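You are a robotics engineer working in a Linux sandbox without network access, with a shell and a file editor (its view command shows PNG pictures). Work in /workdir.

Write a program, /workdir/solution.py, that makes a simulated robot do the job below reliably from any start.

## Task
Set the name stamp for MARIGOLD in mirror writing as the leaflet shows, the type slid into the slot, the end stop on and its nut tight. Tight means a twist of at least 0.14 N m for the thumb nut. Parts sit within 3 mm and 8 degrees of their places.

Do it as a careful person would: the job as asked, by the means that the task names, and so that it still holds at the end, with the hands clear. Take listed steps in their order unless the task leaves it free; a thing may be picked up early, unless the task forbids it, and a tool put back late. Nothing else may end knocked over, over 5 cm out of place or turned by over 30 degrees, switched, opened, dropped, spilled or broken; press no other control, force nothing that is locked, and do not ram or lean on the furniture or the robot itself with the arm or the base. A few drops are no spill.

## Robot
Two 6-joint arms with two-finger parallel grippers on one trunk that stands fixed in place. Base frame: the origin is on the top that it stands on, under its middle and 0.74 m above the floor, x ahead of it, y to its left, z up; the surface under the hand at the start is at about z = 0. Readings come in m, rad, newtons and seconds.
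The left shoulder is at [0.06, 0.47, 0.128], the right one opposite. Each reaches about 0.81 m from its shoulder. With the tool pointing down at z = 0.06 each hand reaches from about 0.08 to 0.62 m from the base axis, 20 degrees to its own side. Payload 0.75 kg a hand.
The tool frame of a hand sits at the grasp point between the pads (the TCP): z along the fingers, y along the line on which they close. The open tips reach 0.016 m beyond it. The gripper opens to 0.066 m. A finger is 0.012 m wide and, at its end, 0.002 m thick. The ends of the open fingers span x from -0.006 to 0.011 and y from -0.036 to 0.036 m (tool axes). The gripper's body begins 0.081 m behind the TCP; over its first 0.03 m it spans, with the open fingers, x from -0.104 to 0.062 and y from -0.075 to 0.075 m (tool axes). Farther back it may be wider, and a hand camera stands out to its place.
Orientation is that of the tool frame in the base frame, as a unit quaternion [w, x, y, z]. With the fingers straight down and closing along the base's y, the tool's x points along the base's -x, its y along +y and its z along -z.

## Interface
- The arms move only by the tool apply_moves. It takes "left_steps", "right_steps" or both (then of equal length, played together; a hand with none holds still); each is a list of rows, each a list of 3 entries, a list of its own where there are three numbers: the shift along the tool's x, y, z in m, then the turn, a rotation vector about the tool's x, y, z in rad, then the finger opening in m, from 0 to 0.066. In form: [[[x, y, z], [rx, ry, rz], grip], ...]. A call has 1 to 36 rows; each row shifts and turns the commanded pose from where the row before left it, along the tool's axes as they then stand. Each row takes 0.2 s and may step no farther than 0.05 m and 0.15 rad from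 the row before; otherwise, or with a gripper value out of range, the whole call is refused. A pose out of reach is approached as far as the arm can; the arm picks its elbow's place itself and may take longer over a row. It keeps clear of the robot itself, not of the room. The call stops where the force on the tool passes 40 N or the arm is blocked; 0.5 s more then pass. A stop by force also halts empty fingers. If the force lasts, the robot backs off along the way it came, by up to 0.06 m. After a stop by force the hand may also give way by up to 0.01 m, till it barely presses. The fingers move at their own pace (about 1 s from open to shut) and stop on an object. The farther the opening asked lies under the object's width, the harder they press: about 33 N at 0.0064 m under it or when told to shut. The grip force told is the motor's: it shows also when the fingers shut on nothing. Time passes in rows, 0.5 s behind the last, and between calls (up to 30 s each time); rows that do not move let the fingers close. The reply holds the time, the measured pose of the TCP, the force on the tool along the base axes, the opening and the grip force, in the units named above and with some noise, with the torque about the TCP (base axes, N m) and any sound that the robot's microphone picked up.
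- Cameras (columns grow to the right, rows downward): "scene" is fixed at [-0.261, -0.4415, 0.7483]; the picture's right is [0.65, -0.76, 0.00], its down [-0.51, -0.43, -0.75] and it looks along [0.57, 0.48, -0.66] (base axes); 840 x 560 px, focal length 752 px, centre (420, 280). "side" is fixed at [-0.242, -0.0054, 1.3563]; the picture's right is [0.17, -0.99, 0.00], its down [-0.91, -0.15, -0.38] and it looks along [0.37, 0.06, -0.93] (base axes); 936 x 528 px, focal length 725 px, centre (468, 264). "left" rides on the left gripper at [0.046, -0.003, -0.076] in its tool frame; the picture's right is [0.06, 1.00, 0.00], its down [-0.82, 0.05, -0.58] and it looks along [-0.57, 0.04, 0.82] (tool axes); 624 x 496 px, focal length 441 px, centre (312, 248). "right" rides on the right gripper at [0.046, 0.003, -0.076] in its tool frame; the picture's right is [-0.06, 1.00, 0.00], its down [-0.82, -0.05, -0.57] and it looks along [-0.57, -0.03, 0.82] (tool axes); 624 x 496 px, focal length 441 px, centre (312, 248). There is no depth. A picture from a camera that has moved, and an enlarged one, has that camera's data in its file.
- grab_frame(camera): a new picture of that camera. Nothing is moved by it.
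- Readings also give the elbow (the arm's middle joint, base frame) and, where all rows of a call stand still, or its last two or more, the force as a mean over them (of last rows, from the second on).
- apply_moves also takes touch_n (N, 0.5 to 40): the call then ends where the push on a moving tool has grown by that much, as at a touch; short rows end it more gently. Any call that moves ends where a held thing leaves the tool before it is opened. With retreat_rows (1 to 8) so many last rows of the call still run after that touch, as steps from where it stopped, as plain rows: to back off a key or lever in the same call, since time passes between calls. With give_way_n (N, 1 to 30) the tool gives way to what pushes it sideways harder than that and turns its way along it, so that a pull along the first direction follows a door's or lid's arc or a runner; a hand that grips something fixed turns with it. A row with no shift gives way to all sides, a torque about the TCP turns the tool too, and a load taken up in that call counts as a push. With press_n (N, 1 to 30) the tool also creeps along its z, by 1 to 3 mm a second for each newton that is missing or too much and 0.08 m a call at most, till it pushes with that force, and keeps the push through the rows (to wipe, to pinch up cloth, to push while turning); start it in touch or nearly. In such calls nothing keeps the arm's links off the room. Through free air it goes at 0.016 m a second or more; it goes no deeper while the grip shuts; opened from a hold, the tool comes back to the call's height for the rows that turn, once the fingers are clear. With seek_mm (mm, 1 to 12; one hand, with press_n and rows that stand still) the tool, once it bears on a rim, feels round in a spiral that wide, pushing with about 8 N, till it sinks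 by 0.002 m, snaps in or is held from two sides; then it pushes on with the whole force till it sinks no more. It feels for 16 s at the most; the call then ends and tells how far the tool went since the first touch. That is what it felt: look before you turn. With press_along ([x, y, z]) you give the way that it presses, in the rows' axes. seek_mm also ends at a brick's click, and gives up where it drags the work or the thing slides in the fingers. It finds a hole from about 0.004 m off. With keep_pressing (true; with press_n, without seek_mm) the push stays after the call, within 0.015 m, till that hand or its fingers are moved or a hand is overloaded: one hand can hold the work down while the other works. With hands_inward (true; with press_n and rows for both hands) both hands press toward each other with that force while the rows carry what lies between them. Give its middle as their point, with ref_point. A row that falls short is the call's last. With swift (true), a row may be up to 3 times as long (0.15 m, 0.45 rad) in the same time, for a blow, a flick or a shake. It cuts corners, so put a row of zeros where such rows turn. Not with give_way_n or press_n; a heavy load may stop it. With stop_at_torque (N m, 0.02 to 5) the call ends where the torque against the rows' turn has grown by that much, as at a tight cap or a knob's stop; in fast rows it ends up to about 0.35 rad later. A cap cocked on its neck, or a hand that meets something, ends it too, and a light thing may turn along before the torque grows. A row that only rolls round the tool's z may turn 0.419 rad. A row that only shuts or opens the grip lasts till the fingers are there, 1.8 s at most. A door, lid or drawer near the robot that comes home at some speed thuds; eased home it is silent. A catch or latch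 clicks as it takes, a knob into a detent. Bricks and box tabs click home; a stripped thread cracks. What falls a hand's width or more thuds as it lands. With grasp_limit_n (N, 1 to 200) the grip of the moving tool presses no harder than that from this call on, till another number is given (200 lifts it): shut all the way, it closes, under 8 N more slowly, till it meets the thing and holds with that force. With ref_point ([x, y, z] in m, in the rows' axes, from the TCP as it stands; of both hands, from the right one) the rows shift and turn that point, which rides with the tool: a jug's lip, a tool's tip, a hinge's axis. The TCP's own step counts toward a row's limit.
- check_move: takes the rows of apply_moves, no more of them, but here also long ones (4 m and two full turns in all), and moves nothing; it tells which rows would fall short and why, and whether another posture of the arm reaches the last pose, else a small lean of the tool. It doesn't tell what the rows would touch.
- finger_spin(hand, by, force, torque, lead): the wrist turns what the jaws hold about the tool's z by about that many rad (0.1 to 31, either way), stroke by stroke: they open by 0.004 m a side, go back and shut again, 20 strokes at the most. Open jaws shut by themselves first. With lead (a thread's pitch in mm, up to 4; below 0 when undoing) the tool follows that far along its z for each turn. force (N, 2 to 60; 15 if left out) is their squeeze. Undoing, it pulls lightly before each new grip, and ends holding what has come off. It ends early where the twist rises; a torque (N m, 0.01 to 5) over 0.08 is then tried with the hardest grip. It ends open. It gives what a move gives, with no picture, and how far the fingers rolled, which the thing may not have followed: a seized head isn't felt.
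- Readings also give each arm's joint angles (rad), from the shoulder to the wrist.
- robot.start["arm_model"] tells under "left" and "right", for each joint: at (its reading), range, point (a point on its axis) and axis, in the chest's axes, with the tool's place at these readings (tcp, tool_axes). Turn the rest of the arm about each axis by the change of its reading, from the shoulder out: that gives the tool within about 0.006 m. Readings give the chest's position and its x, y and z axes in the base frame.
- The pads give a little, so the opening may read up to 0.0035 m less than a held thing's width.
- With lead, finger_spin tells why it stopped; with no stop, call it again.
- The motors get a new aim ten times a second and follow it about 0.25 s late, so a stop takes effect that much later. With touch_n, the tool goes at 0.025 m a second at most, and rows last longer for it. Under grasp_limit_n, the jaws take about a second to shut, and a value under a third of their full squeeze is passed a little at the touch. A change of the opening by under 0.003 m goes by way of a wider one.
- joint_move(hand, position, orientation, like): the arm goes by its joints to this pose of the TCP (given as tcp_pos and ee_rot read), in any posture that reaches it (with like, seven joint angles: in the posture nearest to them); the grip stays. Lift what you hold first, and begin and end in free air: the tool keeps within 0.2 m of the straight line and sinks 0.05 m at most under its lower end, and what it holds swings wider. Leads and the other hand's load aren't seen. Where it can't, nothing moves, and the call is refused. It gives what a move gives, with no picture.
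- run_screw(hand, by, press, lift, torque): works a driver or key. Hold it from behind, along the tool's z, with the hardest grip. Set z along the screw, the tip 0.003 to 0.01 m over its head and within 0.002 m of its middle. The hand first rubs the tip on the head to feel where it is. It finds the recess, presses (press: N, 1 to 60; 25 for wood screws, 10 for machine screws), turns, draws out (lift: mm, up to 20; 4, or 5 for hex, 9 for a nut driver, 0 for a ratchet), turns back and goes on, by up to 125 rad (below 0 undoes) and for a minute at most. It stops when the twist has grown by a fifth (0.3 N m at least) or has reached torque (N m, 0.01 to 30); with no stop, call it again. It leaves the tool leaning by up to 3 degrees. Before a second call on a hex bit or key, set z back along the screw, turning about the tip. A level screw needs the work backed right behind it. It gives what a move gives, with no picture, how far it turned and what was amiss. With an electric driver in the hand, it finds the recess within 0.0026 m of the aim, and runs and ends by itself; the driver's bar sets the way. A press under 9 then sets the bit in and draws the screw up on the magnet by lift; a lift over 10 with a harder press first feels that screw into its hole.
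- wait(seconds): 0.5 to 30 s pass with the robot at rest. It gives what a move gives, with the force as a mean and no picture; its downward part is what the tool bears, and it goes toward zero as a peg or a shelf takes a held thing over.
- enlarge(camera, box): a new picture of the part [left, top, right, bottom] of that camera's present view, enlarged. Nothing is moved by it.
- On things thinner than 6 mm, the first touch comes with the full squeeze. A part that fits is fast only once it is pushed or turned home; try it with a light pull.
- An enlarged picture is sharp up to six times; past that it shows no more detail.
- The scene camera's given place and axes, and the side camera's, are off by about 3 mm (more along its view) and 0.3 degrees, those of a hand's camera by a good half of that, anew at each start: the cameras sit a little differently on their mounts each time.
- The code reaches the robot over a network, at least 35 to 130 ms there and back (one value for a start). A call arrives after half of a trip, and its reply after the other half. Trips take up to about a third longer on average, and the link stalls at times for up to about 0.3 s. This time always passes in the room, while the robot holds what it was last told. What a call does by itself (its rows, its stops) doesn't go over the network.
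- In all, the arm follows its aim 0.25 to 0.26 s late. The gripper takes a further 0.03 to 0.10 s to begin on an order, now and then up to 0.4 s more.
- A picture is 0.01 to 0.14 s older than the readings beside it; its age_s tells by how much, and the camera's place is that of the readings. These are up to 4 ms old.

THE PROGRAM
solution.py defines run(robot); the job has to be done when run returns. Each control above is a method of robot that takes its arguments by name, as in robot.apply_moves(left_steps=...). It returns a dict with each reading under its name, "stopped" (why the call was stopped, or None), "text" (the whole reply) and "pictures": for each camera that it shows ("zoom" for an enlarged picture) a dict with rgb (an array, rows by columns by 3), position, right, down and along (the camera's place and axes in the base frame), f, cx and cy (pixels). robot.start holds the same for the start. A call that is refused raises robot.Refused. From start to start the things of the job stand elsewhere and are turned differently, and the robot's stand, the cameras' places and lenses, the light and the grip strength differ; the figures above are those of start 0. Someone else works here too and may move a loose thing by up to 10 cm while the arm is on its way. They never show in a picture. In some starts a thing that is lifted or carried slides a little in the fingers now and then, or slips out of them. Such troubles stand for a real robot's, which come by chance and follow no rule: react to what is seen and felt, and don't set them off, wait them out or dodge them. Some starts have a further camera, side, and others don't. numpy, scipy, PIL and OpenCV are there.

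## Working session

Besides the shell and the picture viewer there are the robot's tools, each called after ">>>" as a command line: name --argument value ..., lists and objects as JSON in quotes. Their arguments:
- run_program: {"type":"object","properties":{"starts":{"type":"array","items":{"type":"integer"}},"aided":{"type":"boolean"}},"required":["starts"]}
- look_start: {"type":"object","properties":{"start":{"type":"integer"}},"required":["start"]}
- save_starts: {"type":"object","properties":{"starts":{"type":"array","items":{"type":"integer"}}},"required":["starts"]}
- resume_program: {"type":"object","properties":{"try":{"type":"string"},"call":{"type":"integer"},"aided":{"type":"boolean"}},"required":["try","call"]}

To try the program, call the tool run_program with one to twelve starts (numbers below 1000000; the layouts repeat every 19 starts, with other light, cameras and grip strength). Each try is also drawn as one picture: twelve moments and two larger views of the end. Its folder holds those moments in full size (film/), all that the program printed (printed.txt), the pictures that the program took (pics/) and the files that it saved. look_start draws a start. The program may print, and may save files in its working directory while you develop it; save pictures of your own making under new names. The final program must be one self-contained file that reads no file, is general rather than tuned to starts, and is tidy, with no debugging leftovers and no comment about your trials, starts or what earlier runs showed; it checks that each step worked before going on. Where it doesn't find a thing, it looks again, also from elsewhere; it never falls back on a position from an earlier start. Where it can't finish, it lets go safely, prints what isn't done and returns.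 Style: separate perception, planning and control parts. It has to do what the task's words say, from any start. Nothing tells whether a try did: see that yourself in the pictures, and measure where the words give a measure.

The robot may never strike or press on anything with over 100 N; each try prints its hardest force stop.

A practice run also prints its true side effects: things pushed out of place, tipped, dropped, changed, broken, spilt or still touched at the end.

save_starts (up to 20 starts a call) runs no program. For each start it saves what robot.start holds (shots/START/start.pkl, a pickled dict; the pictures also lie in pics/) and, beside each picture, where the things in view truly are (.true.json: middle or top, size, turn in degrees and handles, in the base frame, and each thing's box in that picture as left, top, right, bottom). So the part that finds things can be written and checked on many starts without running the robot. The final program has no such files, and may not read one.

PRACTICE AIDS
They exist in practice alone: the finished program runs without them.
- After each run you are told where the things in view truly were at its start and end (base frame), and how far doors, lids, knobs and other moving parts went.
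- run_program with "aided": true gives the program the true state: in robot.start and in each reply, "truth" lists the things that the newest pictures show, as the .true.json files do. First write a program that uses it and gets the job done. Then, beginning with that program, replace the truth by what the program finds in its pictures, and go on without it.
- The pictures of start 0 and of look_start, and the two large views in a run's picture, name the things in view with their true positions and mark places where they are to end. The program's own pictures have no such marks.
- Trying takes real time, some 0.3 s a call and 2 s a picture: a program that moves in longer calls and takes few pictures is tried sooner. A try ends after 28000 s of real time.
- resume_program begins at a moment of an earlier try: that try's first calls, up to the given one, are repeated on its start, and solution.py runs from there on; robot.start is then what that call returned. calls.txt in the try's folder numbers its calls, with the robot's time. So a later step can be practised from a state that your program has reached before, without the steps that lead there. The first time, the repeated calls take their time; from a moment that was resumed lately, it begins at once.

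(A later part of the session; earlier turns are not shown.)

```bash
cd /workdir && cat src/c_model.py src/d_planning.py
```

```text
# ======================================================================================
# The arm model and its calibration
# ======================================================================================

SIDES = ("left", "right")
UPPER_ARM, FOREARM, HAND = (59.55, 0.0, 300.0), 300.0, 199.7
FINGERTIP = np.array([3.0, 0.0, 15.5])
POINTING_DOWN = np.diag([-1.0, 1.0, -1.0, 1.0])


class Linkage:
    """The kinematics of one arm, in the angles that its joints read."""

    def __init__(self, side):
        self.shoulder = np.array([60.0, 470.0 if side == "left" else -470.0, 128.0])
        self.signs = np.array([-1, 1, 1, -1, 1, -1]) if side == "left" else np.ones(6)

    def frames(self, angles):
        """The tool's pose, and a point on and the direction of each joint's axis."""
        a = angles * self.signs
        base = pose(self.shoulder, (0, 0, a[0]))
        elbow = base @ about_y(a[1]) @ pose(UPPER_ARM, (0, a[2], 0))
        wrist = elbow @ pose((0, 0, FOREARM), (0, 0, a[3]))
        tool = wrist @ about_y(a[4]) @ pose((0, 0, HAND), (0, 0, a[5]))
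        points = np.array([frame[:3, 3] for frame in (base, base, elbow, wrist, wrist, wrist)])
        axes = np.array([base[:3, 2], base[:3, 1], base[:3, 1], elbow[:3, 2], wrist[:3, 1], tool[:3, 2]])
        return tool, points, axes * self.signs[:, None]

    def tool(self, angles):
        return self.frames(angles)[0]

    def jacobian(self, angles, point):
        """How a point that rides with the tool shifts, and how the tool turns, with each joint."""
        _, points, axes = self.frames(angles)
        return np.vstack([np.cross(axes, point - points).T, axes.T])

    def weight(self, angles):
        """About how hard gravity twists each joint (N m)."""
        tool, points, axes = self.frames(angles)
        masses = ((8, (points[1] + points[2]) / 2, 1), (7, (points[2] + points[3]) / 2, 3), (9, points[3] + 80 * tool[:3, 2], 5))
        return sum((np.arange(6) <= last) * (axes * np.cross(centre - points, (0, 0, -newtons))).sum(1)
                   for newtons, centre, last in masses) / 1000

    def solve(self, tool):
        """The joint angles for a pose, elbow up; beyond its reach the arm is stretched toward it."""
        reach = tool[:3, 3] - HAND * tool[:3, 2] - self.shoulder
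        upper, slant = np.hypot(UPPER_ARM[0], UPPER_ARM[2]), np.arctan2(UPPER_ARM[0], UPPER_ARM[2])
        bend = np.arccos(np.clip((reach @ reach - upper ** 2 - FOREARM ** 2) / (2 * upper * FOREARM), -1, 1))
        base = np.arctan2(reach[1], reach[0])
        shoulder = (np.arctan2(np.hypot(reach[0], reach[1]), reach[2]) - slant
                    - np.arctan2(FOREARM * np.sin(bend), upper + FOREARM * np.cos(bend)))
        rest = about_y(-shoulder - bend - slant) @ about_z(-base) @ tool
        wrist = np.arctan2(rest[1, 2], rest[0, 2]), np.arccos(np.clip(rest[2, 2], -1, 1)), np.arctan2(rest[2, 1], -rest[2, 0])
        return np.array([base, shoulder, bend + slant, *wrist]) * self.signs

    def margin(self, angles):
        """How far the joints are from their stops, from a stretched arm and from a straight wrist."""
        _, shoulder, elbow, forearm, wrist, roll = angles * self.signs
        return min(1.2 - shoulder, shoulder + 0.4, elbow - 0.42, 3.0 - elbow, 2.2 - abs(forearm),
                   wrist - 0.25, 2.17 - wrist, 3.02 - abs(roll))


class Calibration:
    """What the readings miss: each joint's offset and give, and each camera's seat, fitted to views of the holder."""

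    SPREAD = np.r_[0.012, 0.03, 0.03, 0.04, 0.04, 0.04, 1e-4, 0.002, 0.002, 0.015, 0.005, 1e-4, [1.5] * 3, [0.003] * 3]
    HOLDER_SPREAD = np.array([15, 15, 4 * DEG])

    def __init__(self, linkages, mounts, holder):
        self.linkages, self.mounts, self.views = linkages, mounts, []
        self.start_from(holder)

    def start_from(self, holder):
        self.first = np.r_[np.zeros(2 * len(self.SPREAD)), holder[:2, 3], heading(holder)]
        self.values = self.first.copy()

    @property
    def holder(self):
        return upright(*self.values[-3:])

    def span(self, side):
        return np.arange(len(self.SPREAD)) + SIDES.index(side) * len(self.SPREAD)

    def bias(self, side, angles):
        values = self.values[self.span(side)]
        return values[:6] + values[6:12] * self.linkages[side].weight(angles)

    def tool(self, side, angles):
        """Where the tool truly is at these readings."""
        return self.linkages[side].tool(angles + self.bias(side, angles))

    def mount(self, side):
        return displaced(self.mounts[side], self.values[self.span(side)][12:])

    def readings(self, side, tool):
        """What the joints read when the tool truly has this pose."""
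        angles = self.linkages[side].solve(tool)
        return angles - self.bias(side, angles)

    def add(self, side, angles, camera, fit):
        """Take in one more view of the holder and fit everything anew."""
        lever = np.eye(6)
        lever[:3, 3:] = np.cross(np.eye(3), fit.pose[:3, 3] - camera[:3, 3]).T
        covariance = 3 * np.linalg.inv(fit.information + 1e-3 * np.eye(6)) + lever @ np.diag([0.2 ** 2] * 3 + [0.0012 ** 2] * 3) @ lever.T
        weight = self.linkages[side].weight(angles)
        self.views.append((side, angles, weight, inverse(camera) @ fit.pose, np.linalg.inv(covariance)))
        for iteration in range(3):
            self.improve(tolerant=iteration > 0)

    def improve(self, tolerant):
        prior = 1 / np.square(np.r_[self.SPREAD, self.SPREAD, self.HOLDER_SPREAD])
        normal, gradient = np.diag(prior), prior * (self.first - self.values)
        for side, angles, weight, seen, information in self.views:
            span, linkage = self.span(side), self.linkages[side]
            angles = angles + self.values[span[:6]] + self.values[span[6:12]] * weight
            tool = linkage.tool(angles)
            camera = tool @ self.mount(side)
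            holder = camera @ seen
            joints = linkage.jacobian(angles, holder[:3, 3])
            jacobian = np.zeros((6, len(self.values)))
            jacobian[:, span[:12]] = np.hstack([joints, joints * weight])
            jacobian[:3, span[12:15]] = jacobian[3:, span[15:]] = tool[:3, :3]
            jacobian[:3, span[15:]] = np.cross(tool[:3, :3].T, holder[:3, 3] - camera[:3, 3]).T
            jacobian[(0, 1, 5), (-3, -2, -1)] = -1
            error = difference(self.holder, holder)
            if tolerant:
                information = information / (1 + error @ information @ error / 20)
            normal += jacobian.T @ information @ jacobian
            gradient += jacobian.T @ information @ error
        self.values += np.linalg.solve(normal, gradient)


def finger_corners(opening):
    """For each finger the corners of its blade and of its root, in tool axes."""
    blade = [(x, y, 15.5) for x in (-2, 8.5) for y in (0, 2)] + [(x, y, -45) for x in (-21, 25.5) for y in (4.5, 22)]
    root = [(x, y, z) for x in (-21, 24) for y in (4.5, 22) for z in (-43, -60)]
    return [(np.array(part) + (0, opening / 2, 0)) * (1, side, 1) for side in (1, -1) for part in (blade, root)]


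def hand_spheres(opening):
    """Spheres (x, y, z, radius) that fill the hand, in tool axes."""
    finger = [(0, 1, 13.5, 2.5), (6, 1, 13.5, 2.5), (-1.5, 2, 7, 3.5), (7.5, 2, 7, 3.5), (-3, 3.5, -1, 4.5), (9, 3.5, -1, 4.5),
              (-5, 6, -12, 6), (3, 6, -12, 6), (11, 6, -12, 6), (-8, 9, -27, 8), (13, 9, -27, 8),
              (-11, 13, -46, 12), (15, 13, -46, 12), (-11, 13, -68, 13), (15, 13, -68, 13)]
    spheres = [(x, side * (y + opening / 2), z, radius) for x, y, z, radius in finger for side in (1, -1)]
    spheres += [(x, y, -102, 24) for x in (-12, 12) for y in (-54, -20, 20, 54)]
    spheres += [(51, 0, -83, 14), (-48, 0, -112, 22), (-84, 0, -115, 28), (0, 0, -140, 32), (0, 0, -172, 32), (0, 0, -200, 36)]
    return np.array(spheres, float)


# ======================================================================================
# Planning
# ======================================================================================

Grasp = namedtuple("Grasp", "hold width cost")
Pick = namedtuple("Pick", "side grasp opening goal cost")
Load = namedtuple("Load", "shape seat")
APPROACH, LIFT = 45.0, 42.0


def pointing(yaw, tilt):
    """The tool pointing down, its camera away from the yaw direction, then leant toward its camera by tilt."""
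    return about_z(yaw) @ POINTING_DOWN @ about_y(tilt)


def grasps(shape, tilts):
    """Ways to hold a shape: the tool's pose in the shape's frame. The first of each pair suits the holder."""
    if shape is NUT:
        sides = [(yaw, 2 * NUT_RADIUS, (0, 0, 4.5), 0) for yaw in np.arange(0, 360, 20)]
    elif shape is STOP:
        sides = [(yaw, 2 * FOOT, (-26, 0, 9.5), 0) for yaw in (0, 180)] + [(yaw, STOP_BLOCK + 34, (-26.5, 0, 9.5), 1) for yaw in (90, 270)]
    else:
        sides = [(yaw, 2 * BODY, (0, 0, 12.5), 0) for yaw in (0, 180)] + [(yaw, shape.width, (0, 0, 12.5), 1) for yaw in (90, 270)]
    tip = FINGERTIP * (0, 1, 1) if shape is NUT else FINGERTIP
    return [Grasp(pose(point) @ pointing(yaw * DEG, tilt * DEG) @ pose(-tip), width, crosswise)
            for yaw, width, point, crosswise in sides for tilt in tilts]


class Planner:
    """Chooses grasps, views and routes that the arms reach and that touch nothing."""

    def __init__(self, scene, calibration):
        self.scene, self.calibration = scene, calibration

    def posture(self, side, tool, margin=0.0):
        """The joint readings for a tool pose, or None where the arm can't take it."""
        angles = self.calibration.readings(side, tool)
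        return angles if self.calibration.linkages[side].margin(angles) >= margin else None

    def clearance(self, side, angles, opening, load=None, ignore=()):
        """The least room between the arm, with what it holds, and everything round it."""
        linkage = self.calibration.linkages[side]
        tool, joints, _ = linkage.frames(angles + self.calibration.bias(side, angles))
        spheres = hand_spheres(opening)
        points = [transform(tool, spheres[:, :3]), np.linspace(joints[3], joints[2], 6)[1:]]
        radii = [spheres[:, 3], np.full(5, 36)]
        if load:
            points.append(transform(tool @ load.seat, load.shape.corners))
            radii.append(np.zeros(len(load.shape.corners)))
        points, radii = np.vstack(points), np.concatenate(radii)
        x, y, z = points.T
        leaflet = np.min([self.scene.backdrop_at(y + shift * (radii + 10)) for shift in (-1, 0, 1)], axis=0)
        gaps = [np.where(radii > 5, z, z + 10), leaflet + self.scene.LEAFLET_LEAN * z - x, np.hypot(x, y) - 24]
        gaps += [np.maximum(np.hypot(x - stand_x, y - stand_y) - radius, z - 1.2 * radius) for stand_x, stand_y, radius in Scene.STANDS]
        least = (np.min(gaps, axis=0) - radii).min()
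        low = z - radii < 75
        if low.any():
            points, radii = points[low], radii[low]
            for thing in self.scene.fixed + self.scene.loose:
                if thing not in ignore and distance(thing.middle, tool[:3, 3]) < 200 + thing.shape.size[0] / 2:
                    least = min(least, (thing.gap(points) - radii).min())
        return least

    def room(self, side, tools, opening, ignore=(), margin=0.03):
        """The least clearance over some tool poses, or None where one is out of reach."""
        postures = [self.posture(side, tool, margin) for tool in tools]
        if any(angles is None for angles in postures):
            return None
        return min(self.clearance(side, angles, opening, ignore=ignore) for angles in postures)

    def route(self, side, start, goal, opening, load=None):
        """Postures to pass on the way from one posture to another: as low a way as is clear."""
        linkage = self.calibration.linkages[side]
        needed = min(16, *(self.clearance(side, angles, opening, load) - 1 for angles in (start, goal)))
        ends = [linkage.tool(angles) for angles in (start, goal)]
        best, most = [goal], -np.inf
        for detour, height in product((False, True), (0, 20, 45, 80, 130)):
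            level = min(end[2, 3] for end in ends) + height
            stops = [linkage.solve(raised(end, max(0, level - end[2, 3]))) for end in ends]
            if detour:
                middle = linkage.solve(pose((250, 0.45 * linkage.shoulder[1], level + 30)) @ pointing(0, 0))
                stops.insert(1, np.r_[middle[:5], (start[5] + goal[5]) / 2])
            stops = [start] + [stop for stop in stops if linkage.margin(stop) > -0.05] + [goal]
            least = np.inf
            for a, b in chain(stops):
                steps = int(distance(linkage.tool(a)[:3, 3], linkage.tool(b)[:3, 3]) / 15 + np.abs(a - b).max() / 0.15) + 1
                for angles in np.linspace(a, b, steps + 1)[1:]:
                    least = min(least, self.clearance(side, angles, opening, load))
                    if least < min(most, needed):
                        break
            if least >= needed:
                return stops[1:]
            if least > most:
                best, most = stops[1:], least
        return best

    def view(self, side, now, target, reach, yaw=None, tilt=10 * DEG, row=-0.3):
        """A posture from which the hand's camera sees a target, reach away, above the fingertips in its picture."""
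        sight = transform(self.calibration.mount(side), reach * np.array([0, np.sin(row), np.cos(row)]))
        options = []
        for turn, lean in product(np.arange(0, 360, 15) * DEG, np.arange(-30, 46, 7.5) * DEG):
            angles = self.posture(side, pose(target) @ pointing(turn, lean) @ pose(-sight), 0.05)
            if angles is not None:
                away = 0.15 * np.abs(angles - now).max() if yaw is None else abs(wrapped(turn - yaw))
                options.append((away + abs(lean - tilt), angles))
        options.sort(key=lambda option: option[0])
        return next((angles for _, angles in options if self.clearance(side, angles, 66) > 22), None)

    def pick_cost(self, side, thing, grasp):
        """How awkward it is to take a thing so, and the opening to come with; None where it can't be done."""
        tool = thing.pose @ grasp.hold
        if tool[2, 2] > -0.6:
            return None
        way = [tool, tool @ pose((0, 0, -APPROACH / 2)), tool @ pose((0, 0, -APPROACH)), raised(tool, LIFT)]
        for spare in (24, 17, 11):
            room = self.room(side, way, grasp.width + spare, [thing])
            if room is None:
                return None
            if room > spare / 3:
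                return (24 - spare) / 8 + max(0, 12 - room) / 6 + (np.arccos(-tool[2, 2]) / (25 * DEG)) ** 2, grasp.width + spare
        return None

    def best_pick(self, thing, options, place_cost, goals, avoid=()):
        """The cheapest way to take a thing with one of the grasps and set it at one of the goals."""
        picks = []
        for side, grasp in product(SIDES, options):
            if any(side == other.side and np.allclose(grasp.hold, other.grasp.hold) for other in avoid):
                continue
            taking = self.pick_cost(side, thing, grasp)
            for goal in goals if taking else ():
                setting = place_cost(side, grasp, goal)
                if setting is not None:
                    picks.append(Pick(side, grasp, taking[1], goal, taking[0] + setting + grasp.cost))
        return min(picks, key=lambda pick: pick.cost, default=None)
```

```bash
cd /workdir && cat src/e_control.py src/f_job.py src/z_debug.py src/x1.py
```

```text
# ======================================================================================
# Control
# ======================================================================================

JOINT_READINGS = [0, 1, 3, 4, 5, 6]


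class Link:
    """The robot's calls, with the newest readings kept."""

    def __init__(self, robot):
        self.robot, self.readings = robot, dict(robot.start)

    def call(self, name, **arguments):
        reply = getattr(self.robot, name)(**arguments)
        self.readings.update({key: value for key, value in reply.items() if key.startswith(SIDES)})
        return reply

    def angles(self, side):
        return np.array(self.readings[side + "_joint angles"])[JOINT_READINGS]

    def frame(self, camera):
        return self.call("grab_frame", camera=camera)["pictures"][camera]


class Arm:
    """Moves one arm. Its joints stick, so each is aimed past its goal by the lag that it shows."""

    LAG_UP = np.array([0.003, 0.002, 0.005, 0.003, 0.002, 0.003])
    LAG_DOWN = np.array([-0.003, -0.02, -0.006, -0.003, -0.003, -0.003])
    EASE = np.array([0.004, 0.004, 0.005, 0.012, 0.012, 0.012])

    def __init__(self, link, side, calibration):
        self.link, self.side, self.calibration = link, side, calibration
        self.linkage = calibration.linkages[side]
        self.aim, self.grip = self.angles, min(self.opening, 66.0)
        self.lag_up, self.lag_down = self.LAG_UP.copy(), self.LAG_DOWN.copy()
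        self.load = None

    @property
    def angles(self):
        return self.link.angles(self.side)

    @property
    def tool(self):
        return self.calibration.tool(self.side, self.angles)

    @property
    def opening(self):
        return 1000 * self.link.readings[self.side + "_opening"]

    def look(self):
        data = self.link.frame(self.side)
        tool = self.tool
        picture = Picture(data, tool @ self.calibration.mount(self.side))
        for corners in finger_corners(self.opening):
            picture.paint(picture.open, transform(tool, corners), 0, 7)
        return picture

    def swing(self, angles):
        """Go by the joints to a posture in free air; this also tells the robot's aim exactly."""
        tool = self.linkage.tool(angles)
        x, y, z, w = Rotation.from_matrix(tool[:3, :3]).as_quat().tolist()
        self.link.call("joint_move", hand=self.side, position=(tool[:3, 3] / 1000).tolist(), orientation=[w, x, y, z],
                       like=np.insert(angles, 2, 0).tolist())
        self.aim = angles

    def play(self, aims, grip=None, **options):
        """Send a row for each of the aims; returns why the robot stopped, if it did."""
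        self.grip = self.grip if grip is None else float(np.clip(grip, 0, 66))
        for first in range(0, len(aims), 36):
            tools = [self.linkage.tool(aim) for aim in [self.aim] + list(aims[first:first + 36])]
            steps = [difference(inverse(a) @ b, np.eye(4)) for a, b in chain(tools)]
            rows = [[(step[:3] / 1000).tolist(), step[3:].tolist(), self.grip / 1000] for step in steps]
            reply = self.link.call("apply_moves", **{self.side + "_steps": rows}, **options)
            self.aim = aims[first:first + 36][-1]
            if reply["stopped"]:
                self.aim = self.angles
                return reply["stopped"]
        return None

    def follow(self, postures, speed, grip=None, **options):
        """Pass through the postures at up to speed (mm a second), gently at both ends."""
        postures = np.array([self.angles] + list(postures))
        dense = np.vstack([postures[:1]] + [np.linspace(a, b, 2 + int(np.abs(a - b).max() / 0.05))[1:] for a, b in chain(postures)])
        steps = np.array([difference(b, a) for a, b in chain([self.linkage.tool(angles) for angles in dense])])
        effort = np.maximum(np.linalg.norm(steps[:, :3], axis=1) / (0.2 * speed), np.linalg.norm(steps[:, 3:], axis=1) / 0.12)
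        marks = np.r_[0, np.cumsum(effort + 1e-9)]
        count = int(np.ceil(marks[-1])) + 2
        paces = np.minimum(1, np.minimum(np.arange(count) + 1, count - np.arange(count)) / 2.5)
        path = np.array([np.interp(np.cumsum(paces) / paces.sum() * marks[-1], marks, column) for column in dense.T]).T
        lag, aims = np.clip(self.aim - postures[0], 2 * self.LAG_DOWN, 2 * self.LAG_UP + 0.005), []
        for before, angles in chain(np.vstack([postures[:1], path])):
            moved = angles - before
            lag = lag + np.minimum(1, np.abs(moved) / 0.002) * (np.where(moved > 0, self.lag_up, self.lag_down) - lag)
            aims.append(angles + lag)
        return self.play(aims + aims[-1:], grip, **options)

    def glide(self, tool, speed=50, grip=None, **options):
        """Move the tool along a straight line to a pose."""
        start = self.tool
        step = difference(tool, start)
        shares = np.linspace(0, 1, 2 + int(np.linalg.norm(step[:3]) / 10))[1:]
        return self.follow([self.calibration.readings(self.side, displaced(start, share * step)) for share in shares],
                           speed, grip, **options)

    def error(self, goal, seat):
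        return difference(goal, self.tool @ seat)

    def nudge(self, error, point, tolerance):
        """One small correction of a point that rides with the tool, made mostly with the light wrist joints."""
        angles = self.angles
        jacobian = self.linkage.jacobian(angles + self.calibration.bias(self.side, angles), point) / tolerance[:, None]
        change = np.linalg.solve(jacobian.T @ jacobian + np.diag(0.25 / self.EASE ** 2), jacobian.T @ (error / tolerance))
        up = np.maximum(self.aim + 0.8 * change, angles + change + 0.7 * self.lag_up)
        down = np.minimum(self.aim + 0.8 * change, angles + change + 0.7 * self.lag_down)
        aim = np.where(np.abs(change) < 0.0008, self.aim, np.where(change > 0, up, down))
        aim = angles + np.clip(aim - angles, self.LAG_DOWN - 0.025, self.LAG_UP + 0.025)
        return self.play([aim, aim])

    def settle(self, goal, seat, tolerance, tries=10):
        """Bring the frame that sits so on the tool to the goal, within the tolerance in each base axis."""
        for attempt in range(tries + 1):
            error = self.error(goal, seat)
            if (np.abs(error) <= tolerance).all():
                return True
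            if attempt == tries or self.nudge(error, (self.tool @ seat)[:3, 3], tolerance):
                return False

    def set_grip(self, grip, **options):
        return self.play([self.aim], grip, **options)


class Unfinished(Exception):
    """A step could not be done."""


class Job:
    def __init__(self, robot):
        self.link, self.scene = Link(robot), Scene()
        linkages = {side: Linkage(side) for side in SIDES}
        mounts = {side: inverse(linkages[side].tool(self.link.angles(side))) @ Picture.stated_camera(robot.start["pictures"][side])
                  for side in SIDES}
        self.fixed_cameras = [name for name in robot.start["pictures"] if name not in SIDES]
        self.calibration = Calibration(linkages, mounts, upright(330, 0, -90 * DEG))
        self.scene.holder = Thing(HOLDER, self.calibration.holder)
        self.planner = Planner(self.scene, self.calibration)
        self.arms = {side: Arm(self.link, side, self.calibration) for side in SIDES}
        self.working = None

    # ---- getting about

    def rest_posture(self, side):
        linkage = self.calibration.linkages[side]
        return linkage.solve(pose((320, 0.8 * linkage.shoulder[1], 230)) @ pointing(0, 0))

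    def travel(self, arm, angles, grip=None):
        """Take an arm to a posture round everything, the other arm having made way."""
        if self.working not in (None, arm):
            self.park(self.working)
        self.working = arm
        opening = max(arm.opening, grip or 0)
        return arm.follow(self.planner.route(arm.side, arm.angles, angles, opening, arm.load), 110 if arm.load else 170, grip)

    def park(self, arm):
        self.travel(arm, self.rest_posture(arm.side))
        self.working = None

    # ---- looking

    def note_holder(self, arm, picture, reach=8, others=()):
        """Find the holder in a hand's picture and improve the calibration with it."""
        wide = reach > 20
        guesses = [raised(guess, height) for guess in turned(self.calibration.holder, np.arange(-10, 11, 2.5) * DEG if wide else (0,))
                   for height in ((-20, -10, 0, 10, 20) if wide else (0,))]
        fit = locate(picture, HOLDER, guesses, reach, np.r_[[reach] * 3, [reach / 250] * 3], others, 1.3 if wide else 0.8)
        if fit.score < 0.7 or fit.seen < 0.08:
            return False
        self.calibration.add(arm.side, arm.angles, picture.camera, fit)
        self.scene.holder.pose = self.calibration.holder
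        picture.camera = arm.tool @ self.calibration.mount(arm.side)
        return True

    def look_at(self, arm, target, reach, **manner):
        angles = self.planner.view(arm.side, arm.angles, target, reach, **manner)
        if angles is None:
            return None
        self.travel(arm, angles, 66)
        return arm.look()

    def calibrate(self, arm):
        """Learn an arm's errors from views of the holder, first from afar and then from close by."""
        outward = -90 * DEG if arm.side == "left" else 90 * DEG
        views = ((0, 240, 0, 0), (60, 190, 100, 0), (-70, 150, 180, 15), (75, 140, 180, 10), (0, 280, 90, 25),
                 (-70, 150, 0, -15), (75, 140, 0, -10), (0, 200, -70, 0))
        good = 0
        for along, reach, yaw, tilt in views:
            target = transform(self.calibration.holder, (along, 0, SLOT_FLOOR))
            picture = self.look_at(arm, target, reach if good else 240, yaw=outward - np.sign(outward) * yaw * DEG, tilt=tilt * DEG)
            if picture and self.note_holder(arm, picture, 50 if good < 1 else 25 if good < 3 else 12):
                good += 1
                if good > 3:
                    self.scene.note_floor(picture)
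                    self.scene.note_things(picture)
        if good < 4:
            raise Unfinished("the holder was not found")

    def survey(self, arm):
        """Look over the part of the table that is nearer to this arm."""
        sign = 1 if arm.side == "left" else -1
        for x, y in ((430, 90), (380, 270), (230, 260), (100, 230), (110, 70), (240, 80)):
            picture = self.look_at(arm, np.array([x, sign * y, 10]), 290, tilt=20 * DEG, row=-0.2)
            if picture:
                self.note_holder(arm, picture, 12)
                self.scene.note_floor(picture)
                self.scene.note_things(picture)

    def prepare(self):
        for arm in self.arms.values():
            arm.swing(self.rest_posture(arm.side))
        pictures = [Picture(self.link.frame(name)) for name in self.fixed_cameras]
        for picture in pictures:
            self.scene.note_floor(picture)
        self.calibration.start_from(find_holder(pictures)[0])
        self.scene.holder.pose = self.calibration.holder
        for arm in self.arms.values():
            self.calibrate(arm)
            self.survey(arm)


# ---------------------------------------------------------------- development only
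import pickle, time, sys
np.set_printoptions(precision=1, suppress=True, linewidth=220)
DBG = dict(n=0, calls=0, t0=time.time(), job=None, verbose=False)
def log(*a): print(f"[{DBG['calls']}]", *a, flush=True)
_call = Link.call
def call(self, name, **kw):
    r = _call(self, name, **kw); DBG['calls'] += 1; DBG['last'] = r
    if r.get('stopped'): log('STOPPED', name, r['stopped'])
    extra = [l for l in r['text'].split('\n') if l and not l.startswith(('t:', 'left', 'right', 'chest', 'truth'))]
    if extra and name not in ('grab_frame', 'enlarge'): log('TEXT', name, ' / '.join(extra)[:400])
    return r
Link.call = call
_look = Arm.look
def look(self):
    p = _look(self); DBG['n'] += 1; p.tag = f"p{DBG['n']:03d}"; p.drawn = p.rgb[..., ::-1].copy(); p.drawn[p.open == 0, 0] = 70
    pickle.dump(dict(png=cv2.imencode('.png', p.rgb)[1], f=p.focal, centre=p.centre, camera=p.camera, tool=self.tool, opening=self.opening, side=self.side, angles=self.angles, call=DBG['calls']), open(p.tag + '.pkl', 'wb'))
    save(p); return p
Arm.look = look
def save(p): cv2.imwrite(p.tag + '.jpg', p.drawn)
def mark(p, fit, colour=(255, 0, 255)):
    if not hasattr(p, 'drawn'): return
    pts, px, _ = visible_edges(p, fit.shape, fit.pose)
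    for u in px[p.shows(px)]: cv2.circle(p.drawn, tuple(int(x) for x in u.round()), 0, colour)
    u = np.clip(p.project(transform(fit.pose, fit.shape.middle)), 10, p.size - 60)
    if hasattr(fit, 'score'): cv2.putText(p.drawn, f"{fit.shape.name[-3:]} {fit.score:.2f}", (int(u[0]) + 15, int(u[1])), 0, .45, (255, 255, 0), 1)
    save(p)
_find = find_things
def find_things(p, *a):
    fits, strays = _find(p, *a)
    for f in fits: mark(p, f)
    if hasattr(p, 'drawn'):
        for x in strays: cv2.circle(p.drawn, tuple(int(v) for v in p.project(x)), 14, (0, 0, 255), 1)
        save(p)
    return fits, strays
_add = Calibration.add
def add(self, side, angles, camera, fit):
    d = difference(fit.pose, self.holder); _add(self, side, angles, camera, fit)
    if DBG['verbose']: log(f"  holder p{DBG['n']:03d} {side} sc {fit.score:.2f} seen {fit.seen:.2f}", d[:3], d[3:] / DEG)
Calibration.add = add
def dump(job, name='state.pkl'):
    c, s = job.calibration, job.scene
    pickle.dump(dict(first=c.first, values=c.values, views=c.views, mounts=c.mounts, loose=[(t.shape.name, t.pose) for t in s.loose], set=[(t.shape.name, t.pose) for t in s.set], strays=s.strays, free=s.seen_free, close=s.seen_close, backdrop=s.backdrop,
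                     arms={k: (a.aim, a.grip) for k, a in job.arms.items()}, working=job.working and job.working.side, calls=DBG['calls']), open(name, 'wb'))
def things(job):
    for t in job.scene.loose: log('  ', t.shape.name, t.middle, round(heading(t.pose) / DEG))
    log('  strays', job.scene.strays, 'holder', job.calibration.values[-3:] / [1, 1, DEG])
def tol(x,y,z,tilt,yaw): return np.array([x,y,z,tilt*DEG,tilt*DEG,yaw*DEG])
def show(tag,arm,goal,seat):
    e=arm.error(goal,seat); r=arm.link.readings; s=arm.side
    log(tag,'err',e[:3],e[3:]/DEG,'lag',(arm.aim-arm.angles)*1e3,'F',r[s+'_wrist_force'],'op',round(arm.opening,1),r[s+'_gripper_force'])
_n=Arm.nudge
def nudge(self,e,p,t):
    log('      nudge',e[:3],e[3:]/DEG,'lag',(self.aim-self.angles)*1e3); return _n(self,e,p,t)
Arm.nudge=nudge
def inhand(arm,p,shape,seat,reach=4):
    f=locate(p,shape,[arm.tool@seat],reach,np.r_[[4]*3,[4*DEG]*3],grain=.4); mark(p,f,(0,255,255))
    d=difference(inverse(arm.tool)@f.pose,seat); log('   inhand',p.tag,round(f.score,2),round(f.seen,2),d[:3],d[3:]/DEG); return f
def run(robot):
    job=Job(robot); job.prepare(); dump(job); DBG['verbose']=True
    P,S=job.planner,job.scene; end=SLOT_END
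    for shape in ROW[:4]:
        thing=min((t for t in S.loose if t.shape is shape),key=lambda t:distance(t.middle,S.holder.middle))
        final=end+shape.width/2; end+=shape.width
        def cost(side,g,goal):
            H=S.holder.pose; way=[H@pose((u,0,SLOT_FLOOR+z))@goal@g.hold for u,z in((72,0),(72,30),(final,0))]
            r=P.room(side,way,g.width+8,[S.holder]+S.set); return None if r is None or r<5 else 0
        pick=P.best_pick(thing,[g for g in grasps(shape,range(-35,31,5)) if not g.cost],cost,[about_z(a) for a in np.arange(0,6.2,shape.symmetry)])
        if pick is None: log('no plan',shape.name); end-=shape.width; continue
        arm=job.arms[pick.side]; hold=pick.grasp.hold; seat=inverse(hold); log(shape.name,pick.side,hold[:3,2],hold[:3,0],pick.opening,pick.cost)
        job.travel(arm,P.posture(arm.side,thing.pose@hold@pose((0,0,-APPROACH))),pick.opening)
        show('hover',arm,thing.pose@hold@pose((0,0,-APPROACH)),np.eye(4))
        p=arm.look(); f=locate(p,shape,[thing.pose],8,np.r_[8,8,3,.5*DEG,.5*DEG,5*DEG]); mark(p,f); log('   seen',p.tag,f.score,difference(f.pose,thing.pose)); T=f.pose
        arm.glide(T@hold@pose((0,0,-18))); show('near',arm,T@hold@pose((0,0,-18)),np.eye(4))
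        arm.glide(T@hold,30); show('down',arm,T,seat)
        arm.settle(T,seat,tol(1,1,1.5,1.5,1.5),5); show('settled',arm,T,seat)
        p=arm.look(); f=inhand(arm,p,shape,seat); before=f.pose
        arm.set_grip(0); show('shut',arm,T,seat)
        p=arm.look(); f=inhand(arm,p,shape,seat); seat=inverse(arm.tool)@f.pose
        arm.load=Load(shape,seat); S.loose.remove(thing)
        arm.glide(raised(T@hold,LIFT)); show('lifted',arm,raised(T,LIFT),seat)
        p=arm.look(); f=inhand(arm,p,shape,seat); seat=inverse(arm.tool)@f.pose
        at=lambda H,u,z:H@pose((u,0,SLOT_FLOOR+z))@pick.goal
        H=S.holder.pose
        job.travel(arm,P.posture(arm.side,at(H,72,28)@inverse(seat))); show('over',arm,at(H,72,28),seat)
        arm.glide(at(H,72,10)@inverse(seat),30); show('low',arm,at(H,72,10),seat)
        p=arm.look(); f=inhand(arm,p,shape,seat); seat=inverse(arm.tool)@f.pose
        h=locate(p,HOLDER,[H],4,np.r_[[1.5]*3,[.4*DEG]*3],[Thing(shape,f.pose,1)]+S.set); mark(p,h); d=difference(h.pose,H); log('   local',h.score,h.seen,d[:3],d[3:]/DEG); H=h.pose
        arm.settle(at(H,72,8),seat,tol(.5,2,2,1,.8),10); show('settled',arm,at(H,72,8),seat)
        arm.glide(at(H,72,-2)@inverse(seat),12); show('in',arm,at(H,72,0),seat)
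        p=arm.look(); f=inhand(arm,p,shape,seat)
        for u in [50,30,(final+30)/2,final+10,final,final-5,final-10]:
            arm.glide(at(H,u,-2)@inverse(seat),30); show(f'slide {u:.0f}',arm,at(H,u,0),seat)
        p=arm.look(); f=inhand(arm,p,shape,seat)
        arm.glide(at(H,final,0)@inverse(seat),30); show('relax',arm,at(H,final,0),seat)
        arm.set_grip(30); arm.load=None; show('open',arm,at(H,final,0),seat)
        arm.glide(raised(arm.tool,40)); S.set.append(Thing(shape,at(H,final,0)))
        p=arm.look(); f=locate(p,shape,[at(H,final,0)],10,np.r_[1,8,1,1*DEG,1*DEG,2*DEG],S.fixed[:-1]); mark(p,f); log('   end',p.tag,f.score,transform(inverse(H),f.pose[:3,3]),final)
    job.park(arm)
```

View /workdir/start0/pics/000_scene.png

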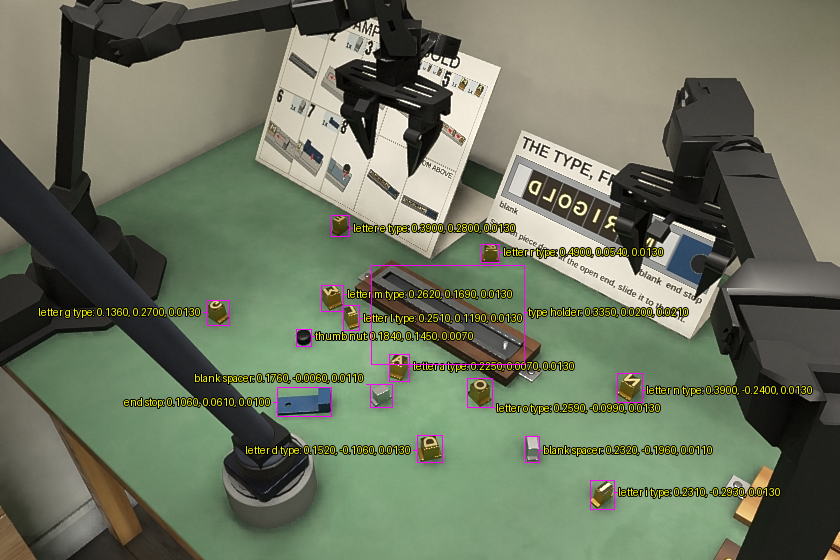

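```bash
cd /workdir && ls runs runs/008_start0 | head -80; grep -v nudge runs/008_start0/printed.txt | head -70; head -20 runs/008_start0/calls.txt
```

```text
runs:
002_start1
003_start0
004_start0
005_start0
005_start17
006_start0
007_start0
007_start13
008_start0

runs/008_start0:
calls.txt
film
film.png
p001.jpg
p001.pkl
p002.jpg
p002.pkl
p003.jpg
p003.pkl
p004.jpg
p004.pkl
p005.jpg
p005.pkl
p006.jpg
p006.pkl
p007.jpg
p007.pkl
p008.jpg
p008.pkl
p009.jpg
p009.pkl
p010.jpg
p010.pkl
p011.jpg
p011.pkl
p012.jpg
p012.pkl
p013.jpg
p013.pkl
p014.jpg
p014.pkl
p015.jpg
p015.pkl
p016.jpg
p016.pkl
p017.jpg
p017.pkl
p018.jpg
p018.pkl
p019.jpg
p019.pkl
p020.jpg
p020.pkl
p021.jpg
p021.pkl
p022.jpg
p022.pkl
p023.jpg
p023.pkl
p024.jpg
p024.pkl
p025.jpg
p025.pkl
p026.jpg
p026.pkl
p027.jpg
p027.pkl
p028.jpg
p028.pkl
p029.jpg
p029.pkl
p030.jpg
p030.pkl
p031.jpg
p031.pkl
p032.jpg
p032.pkl
p033.jpg
[61] blank left [-0.1  0.  -1. ] [-1.   0.   0.1] 41.6 0.03978667366422035
[63] hover err [ 2.6 -1.7  6.4] [-0.6 -0.4 -0.2] lag [  0.3  -5.4 -15.9  -2.5   2.5  -1.6] F [-2.2, 7.7, 0.6] op 42.1 0.1
[64]    seen p029 0.8836778390232205 [-0.6 -0.1  1.4  0.  -0.   0. ]
[65] near err [ 0.8 -2.2  5.7] [-0.7 -0.1 -0. ] lag [ 1.2 -5.5 -2.4 -0.8  0.4  0.2] F [0.2, -0.5, 2.2] op 42.1 0.0
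[66] down err [ 1.3 -4.3  8. ] [-0.9 -0.2 -0. ] lag [ 0.5 -7.5 -7.   3.6  2.  -4.2] F [-0.5, -0.8, 1.7] op 42.1 0.0
[71] settled err [-0.7 -2.4  1.2] [-0.4 -0.   0.1] lag [ -0.2 -31.7  -1.7  -3.8   3.5   2.5] F [3.6, -9.6, -2.4] op 42.1 0.0
[72]    inhand p030 0.84 1.0 [ 1.9  0.3 -0.2] [ 0.1 -2.3 -0.2]
[73] shut err [-1.3 -3.3  0.4] [-0.5  0.1  0.2] lag [ -0.2 -29.7  -1.7   0.2  -0.5   2.5] F [1.8, -6.4, -0.3] op 16.9 32.6
[74]    inhand p031 0.85 0.65 [ 3.2 -0.1 -0.7] [ 0.4 -2.  -0.2]
[75] lifted err [ 1.4 -0.7  8.5] [-2.9  0.6 -0.3] lag [  2.2 -31.8 -18.3   3.1   7.5   2. ] F [0.1, -1.8, -4.4] op 16.9 32.8
[76]    inhand p032 0.8 0.65 [-0.  0.  0.] [-0.1  0.1 -0.1]
[77] STOPPED apply_moves stopped in row 10 (left hand): the held thing left the tool; the commanded pose is now the measured one
[77] TEXT apply_moves stopped in row 10 (left hand): the held thing left the tool; the commanded pose is now the measured one
[77] over err [30.4 -2.6 20.3] [-2.1 -0.9  2.2] lag [0. 0. 0. 0. 0. 0.] F [7.3, -15.2, -0.1] op 0.0 22.8
[78] low err [ -1.7   2.5 -17.3] [1.7 0.8 0. ] lag [ -1.2  33.5 -10.9  -1.2   3.4   0.2] F [-0.1, 0.0, 1.2] op 0.0 23.4
[79]    inhand p033 0.3 0.81 [ 4.7 -0.2  0.6] [ 1.6 -2.5 -1.4]
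[79]    local 0.8811337419095032 0.18831822759315206 [ 0.3  3.4 -0. ] [-0. -0.  0.]
[89] settled err [-0.  -1.5 -2.4] [ 0.2  0.3 -0.3] lag [-1.  24.8 -9.3 -1.4  8.  -4.2] F [2.8, -5.8, 2.3] op 0.0 22.9
[90] in err [ -1.7   4.1 -12.3] [1.7 0.7 0.2] lag [-0.2 24.7 -7.  -2.9  4.6  3.5] F [2.8, -5.5, 2.3] op 0.0 23.2
[91]    inhand p034 0.33 0.91 [3.1 2.1 2.5] [-1.5 -1.  -0.4]
[92] slide 50 err [-2.   0.2 -8.8] [1.1 0.7 0.2] lag [-0.4  4.5 -5.3 -2.4  4.4  4.8] F [1.0, -3.3, -3.0] op 0.0 22.8
[93] slide 30 err [-0.6  2.2 -8.4] [1.3 0.5 0.1] lag [-2.   1.  -0.1 -3.7  3.6  2.2] F [6.3, -10.2, -0.9] op 0.0 22.7
[94] slide -37 err [ 0.6  2.2 -9.5] [1.3 0.4 0.1] lag [-2.9  5.6  0.  -7.1 -1.6  3.6] F [6.0, -8.4, -1.6] op 0.0 22.9
[95] slide -94 err [-0.6  1.8 -9.4] [1.9 0.6 0.1] lag [  3.   11.   -6.9 -17.2   7.6  15.9] F [3.4, -4.2, -2.9] op 0.0 23.5
[96] slide -104 err [ 1.4  0.2 -3.2] [ 0.8 -0.2 -0.2] lag [  0.5  17.4  -1.9 -18.    4.4  12.7] F [2.9, -3.8, 0.3] op 0.0 22.3
[97] slide -109 err [ 0.8  1.2 -1.3] [ 0.8  0.2 -0. ] lag [ -2.   13.3  -2.9 -14.4   5.2   6.9] F [3.5, -4.8, -2.0] op 0.0 22.9
[98] slide -114 err [ 1.8 -0.4  2.7] [ 0.5 -0.5  0. ] lag [  1.4   7.7  -3.1 -19.8   6.   14.2] F [5.2, -6.7, -2.2] op 0.0 22.8
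[99]    inhand p035 0.65 0.85 [ 1.2 -1.7 -3.5] [-0.1 -6.9 -0.3]
[100] relax err [-0.6  1.9 -8.2] [ 1.2  0.3 -0.2] lag [  6.5  21.1  -8.4 -16.7   3.5  10.3] F [-2.7, 2.6, -1.8] op 0.0 22.8
[101] open err [-0.3  2.2 -8.2] [ 1.2  0.3 -0.2] lag [  5.5  21.1  -8.4 -16.7   3.5   8.3] F [-0.1, 0.1, 0.0] op 29.9 0.0
[103]    end p036 0.5123543713499178 [-99.3  -0.4  19.5] -104.3
[103] letter D left [ 0.1  0.  -1. ] [-1.   0.  -0.1] 41.6 0.039991274877039164
[104] hover err [ -1.5   0.3 -14.6] [ 1.1  1.1 -0.2] lag [ -0.2  28.6  -8.1  13.4   0.5 -10.3] F [-2.3, 14.4, -2.1] op 42.1 0.0
[105]    seen p037 0.8810409533193166 [-0.3 -0.1  1.6 -0.   0.   0. ]
[106] near err [ -2.1   0.7 -12.9] [ 1.   0.8 -0.3] lag [-2.9 24.4  4.9 14.4 -5.9 -9.3] F [-1.3, 2.7, 1.7] op 42.1 0.1
[107] down err [ -2.6   1.  -10. ] [ 0.8  0.8 -0.2] lag [ 0.1 21.8  0.3 14.8 -1.8 -8.3] F [-2.6, 12.7, -1.2] op 42.1 0.1
[112] settled err [-0.  -0.5  2.4] [ 0.3  0.7 -0.5] lag [-4.3 22.9 -0.6 15.6  0.2 -7.9] F [0.4, 0.0, 1.6] op 42.1 0.0
[113]    inhand p038 0.87 1.0 [-0.4 -0.3 -1. ] [ 0.8 -0.1  0.6]
[114] shut err [-0.  -0.5  2.4] [ 0.3  0.7 -0.5] lag [-4.3 22.9 -0.6 15.6  0.2 -7.9] F [-0.1, 1.4, 2.7] op 16.9 32.3
[115]    inhand p039 0.9 0.57 [-0.5 -0.1 -1.1] [ 0.3 -0.3 -0.6]
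[116] lifted err [ -1.4   2.  -10.4] [ 1.   0.4 -0.7] lag [-5.5 15.2 -0.6 14.8  1.4 -6.5] F [-0.6, 2.9, -0.8] op 16.9 33.3
[117]    inhand p040 0.89 0.57 [-0.1  0.  -0.2] [-0.  -0.4 -0. ]
[118] over err [ -1.6   1.4 -14.6] [ 0.9  0.7 -0.3] lag [ -2.9  13.5  19.9   0.3 -15.4  -2.5] F [-5.5, 10.8, -2.6] op 16.9 33.3
[119] low err [ 0.6 -0.5 -4.1] [0.3 0.1 0.1] lag [ -2.7  17.  -10.8   0.9   2.8  -1.6] F [4.9, -10.4, 0.5] op 16.9 33.0
[120]    inhand p041 0.89 0.57 [ 0.1 -0.1  0.1] [0.2 0.3 0. ]
[120]    local 0.9019024016864227 0.22782037239868566 [ 0.1 -0.  -0.2] [-0.1  0.  -0.1]
[123] settled err [ 0.5 -0.3 -1.2] [-0.1 -0.1 -0.1] lag [-2.7 25.7 -2.1  0.9  2.3  0.1] F [-2.1, 4.3, -0.6] op 16.9 32.3
[124] in err [-1.1  0.1 -4.1] [ 0.2  0.1 -0.1] lag [ -1.3   8.4  18.    1.1 -15.7  -3.7] F [4.4, -8.1, 1.0] op 16.9 33.0
[125]    inhand p042 0.9 0.57 [-0.  -0.   0.1] [0.1 0.1 0.1]
[126] slide 50 err [-0.3  4.2 -6.9] [1.4 0.8 0.2] lag [-6.3 -0.6 -3.   2.6 14.4 -2.8] F [10.6, -20.7, -2.9] op 16.9 33.2
[127] slide 30 err [ 0.6  2.4 -9. ] [1.1 0.5 0. ] lag [-5.5  1.5  1.9  1.1 -1.  -4.9] F [6.6, -13.1, 0.0] op 16.9 33.1
[128] slide -30 err [ 1.5  3.5 -9.5] [1.3 0.5 0.1] lag [-6.6  4.3  2.  -3.7 -0.4 -3.2] F [6.1, -10.1, -0.7] op 16.9 33.4
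[129] slide -80 err [ 0.4  1.4 -9.5] [1.5 0.9 0.1] lag [ -3.9  13.8 -10.3  -6.4   9.1   0.6] F [3.3, -4.6, -2.3] op 16.9 33.1
[130] slide -90 err [ 2.2  5.9 -9.5] [1.5 0.8 0.1] lag [-12.7  28.5   2.5  -8.4   5.6  -7.7] F [4.7, -7.3, 6.0] op 16.9 32.6
[131] slide -95 err [ 3.   5.6 -9.1] [1.5 0.7 0.2] lag [-12.8  29.    0.4 -10.3   8.7  -6.5] F [3.6, -7.7, 6.1] op 16.9 32.7
[132] slide -100 err [ 3.2  6.7 -9.8] [1.7 0.7 0.2] lag [-13.   29.7   2.  -14.3  11.   -4.5] F [2.4, -7.0, 7.0] op 16.9 33.0
[133]    inhand p043 0.89 0.57 [-0.1  0.1  0.2] [-0.2  0.  -0. ]
[134] relax err [  0.4  -0.  -11.5] [ 1.7  0.6 -0.4] lag [  7.   38.5 -25.  -15.1  13.8   5.7] F [-4.0, 5.7, 0.1] op 16.9 32.9
[135] open err [  0.3   1.  -12.1] [ 1.7  0.7 -0.4] lag [  5.   37.5 -21.  -13.1  11.8   2.7] F [-4.4, 5.9, -0.4] op 29.9 0.0
[137]    end p044 0.8282056567374824 [-88.7  -0.   26.7] -89.8
[137] letter L left [ 0.1 -0.  -1. ] [ 1.  -0.   0.1] 41.6 0.22738703558225992
[138] hover err [ -0.3   0.1 -11. ] [1.5 1.  0.1] lag [ 1.5 13.  -2.7  2.1  2.3 -5.2] F [3.6, -7.2, -2.0] op 42.1 0.1
[139]    seen p045 0.8791706924909161 [-0.1 -0.   1.4  0.   0.  -0. ]
[140] near err [  0.4   0.3 -11. ] [1.5 0.8 0.1] lag [-4.5 36.9 -5.6  4.1  3.  -5.2] F [-0.3, 0.5, 2.5] op 42.1 0.0
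[141] down err [  0.3   1.1 -10.4] [ 1.5  0.6 -0.2] lag [-4.4 35.8 -7.3  0.1  3.5 -6. ] F [-0.7, 2.3, 1.4] op 42.1 0.0
[146] settled err [-0.6  1.3 -3.4] [2.8 1.3 0.4] lag [-3.2 27.  -5.1 -0.2  3.   0.5] F [2.7, -3.5, 1.4] op 42.1 0.0
[147]    inhand p046 0.85 1.0 [-2.5  0.1  4.2] [ 2.2 -2.7 -0.1]
[148] shut err [-1.   0.2 -3. ] [ 2.7  1.4 -0.2] lag [ -3.2  27.   -7.1   4.8   3.  -13.5] F [0.1, 0.4, -0.5] op 16.9 33.2
[149]    inhand p047 0.87 0.48 [-3.  -0.6  4.7] [ 1.7 -2.7 -0.1]
[150] lifted err [ 1.5 -1.7 -4.5] [-1.2 -1.1 -0.3] lag [  1.5  11.8 -17.8   1.   10.    0. ] F [1.7, -1.3, -5.1] op 16.9 32.7
1 1.9 s joint_move
2 3.1 s joint_move
3 3.2 s grab_frame
4 3.3 s grab_frame
5 7.8 s apply_moves
6 7.9 s grab_frame
7 12.3 s apply_moves
8 12.5 s grab_frame
9 16.7 s apply_moves
10 16.8 s grab_frame
11 19.4 s apply_moves
12 19.5 s grab_frame
13 23.9 s apply_moves
14 24.0 s grab_frame
15 28.4 s apply_moves
16 28.5 s grab_frame
17 31.2 s apply_moves
18 31.3 s grab_frame
19 35.3 s apply_moves
20 35.4 s grab_frame
```

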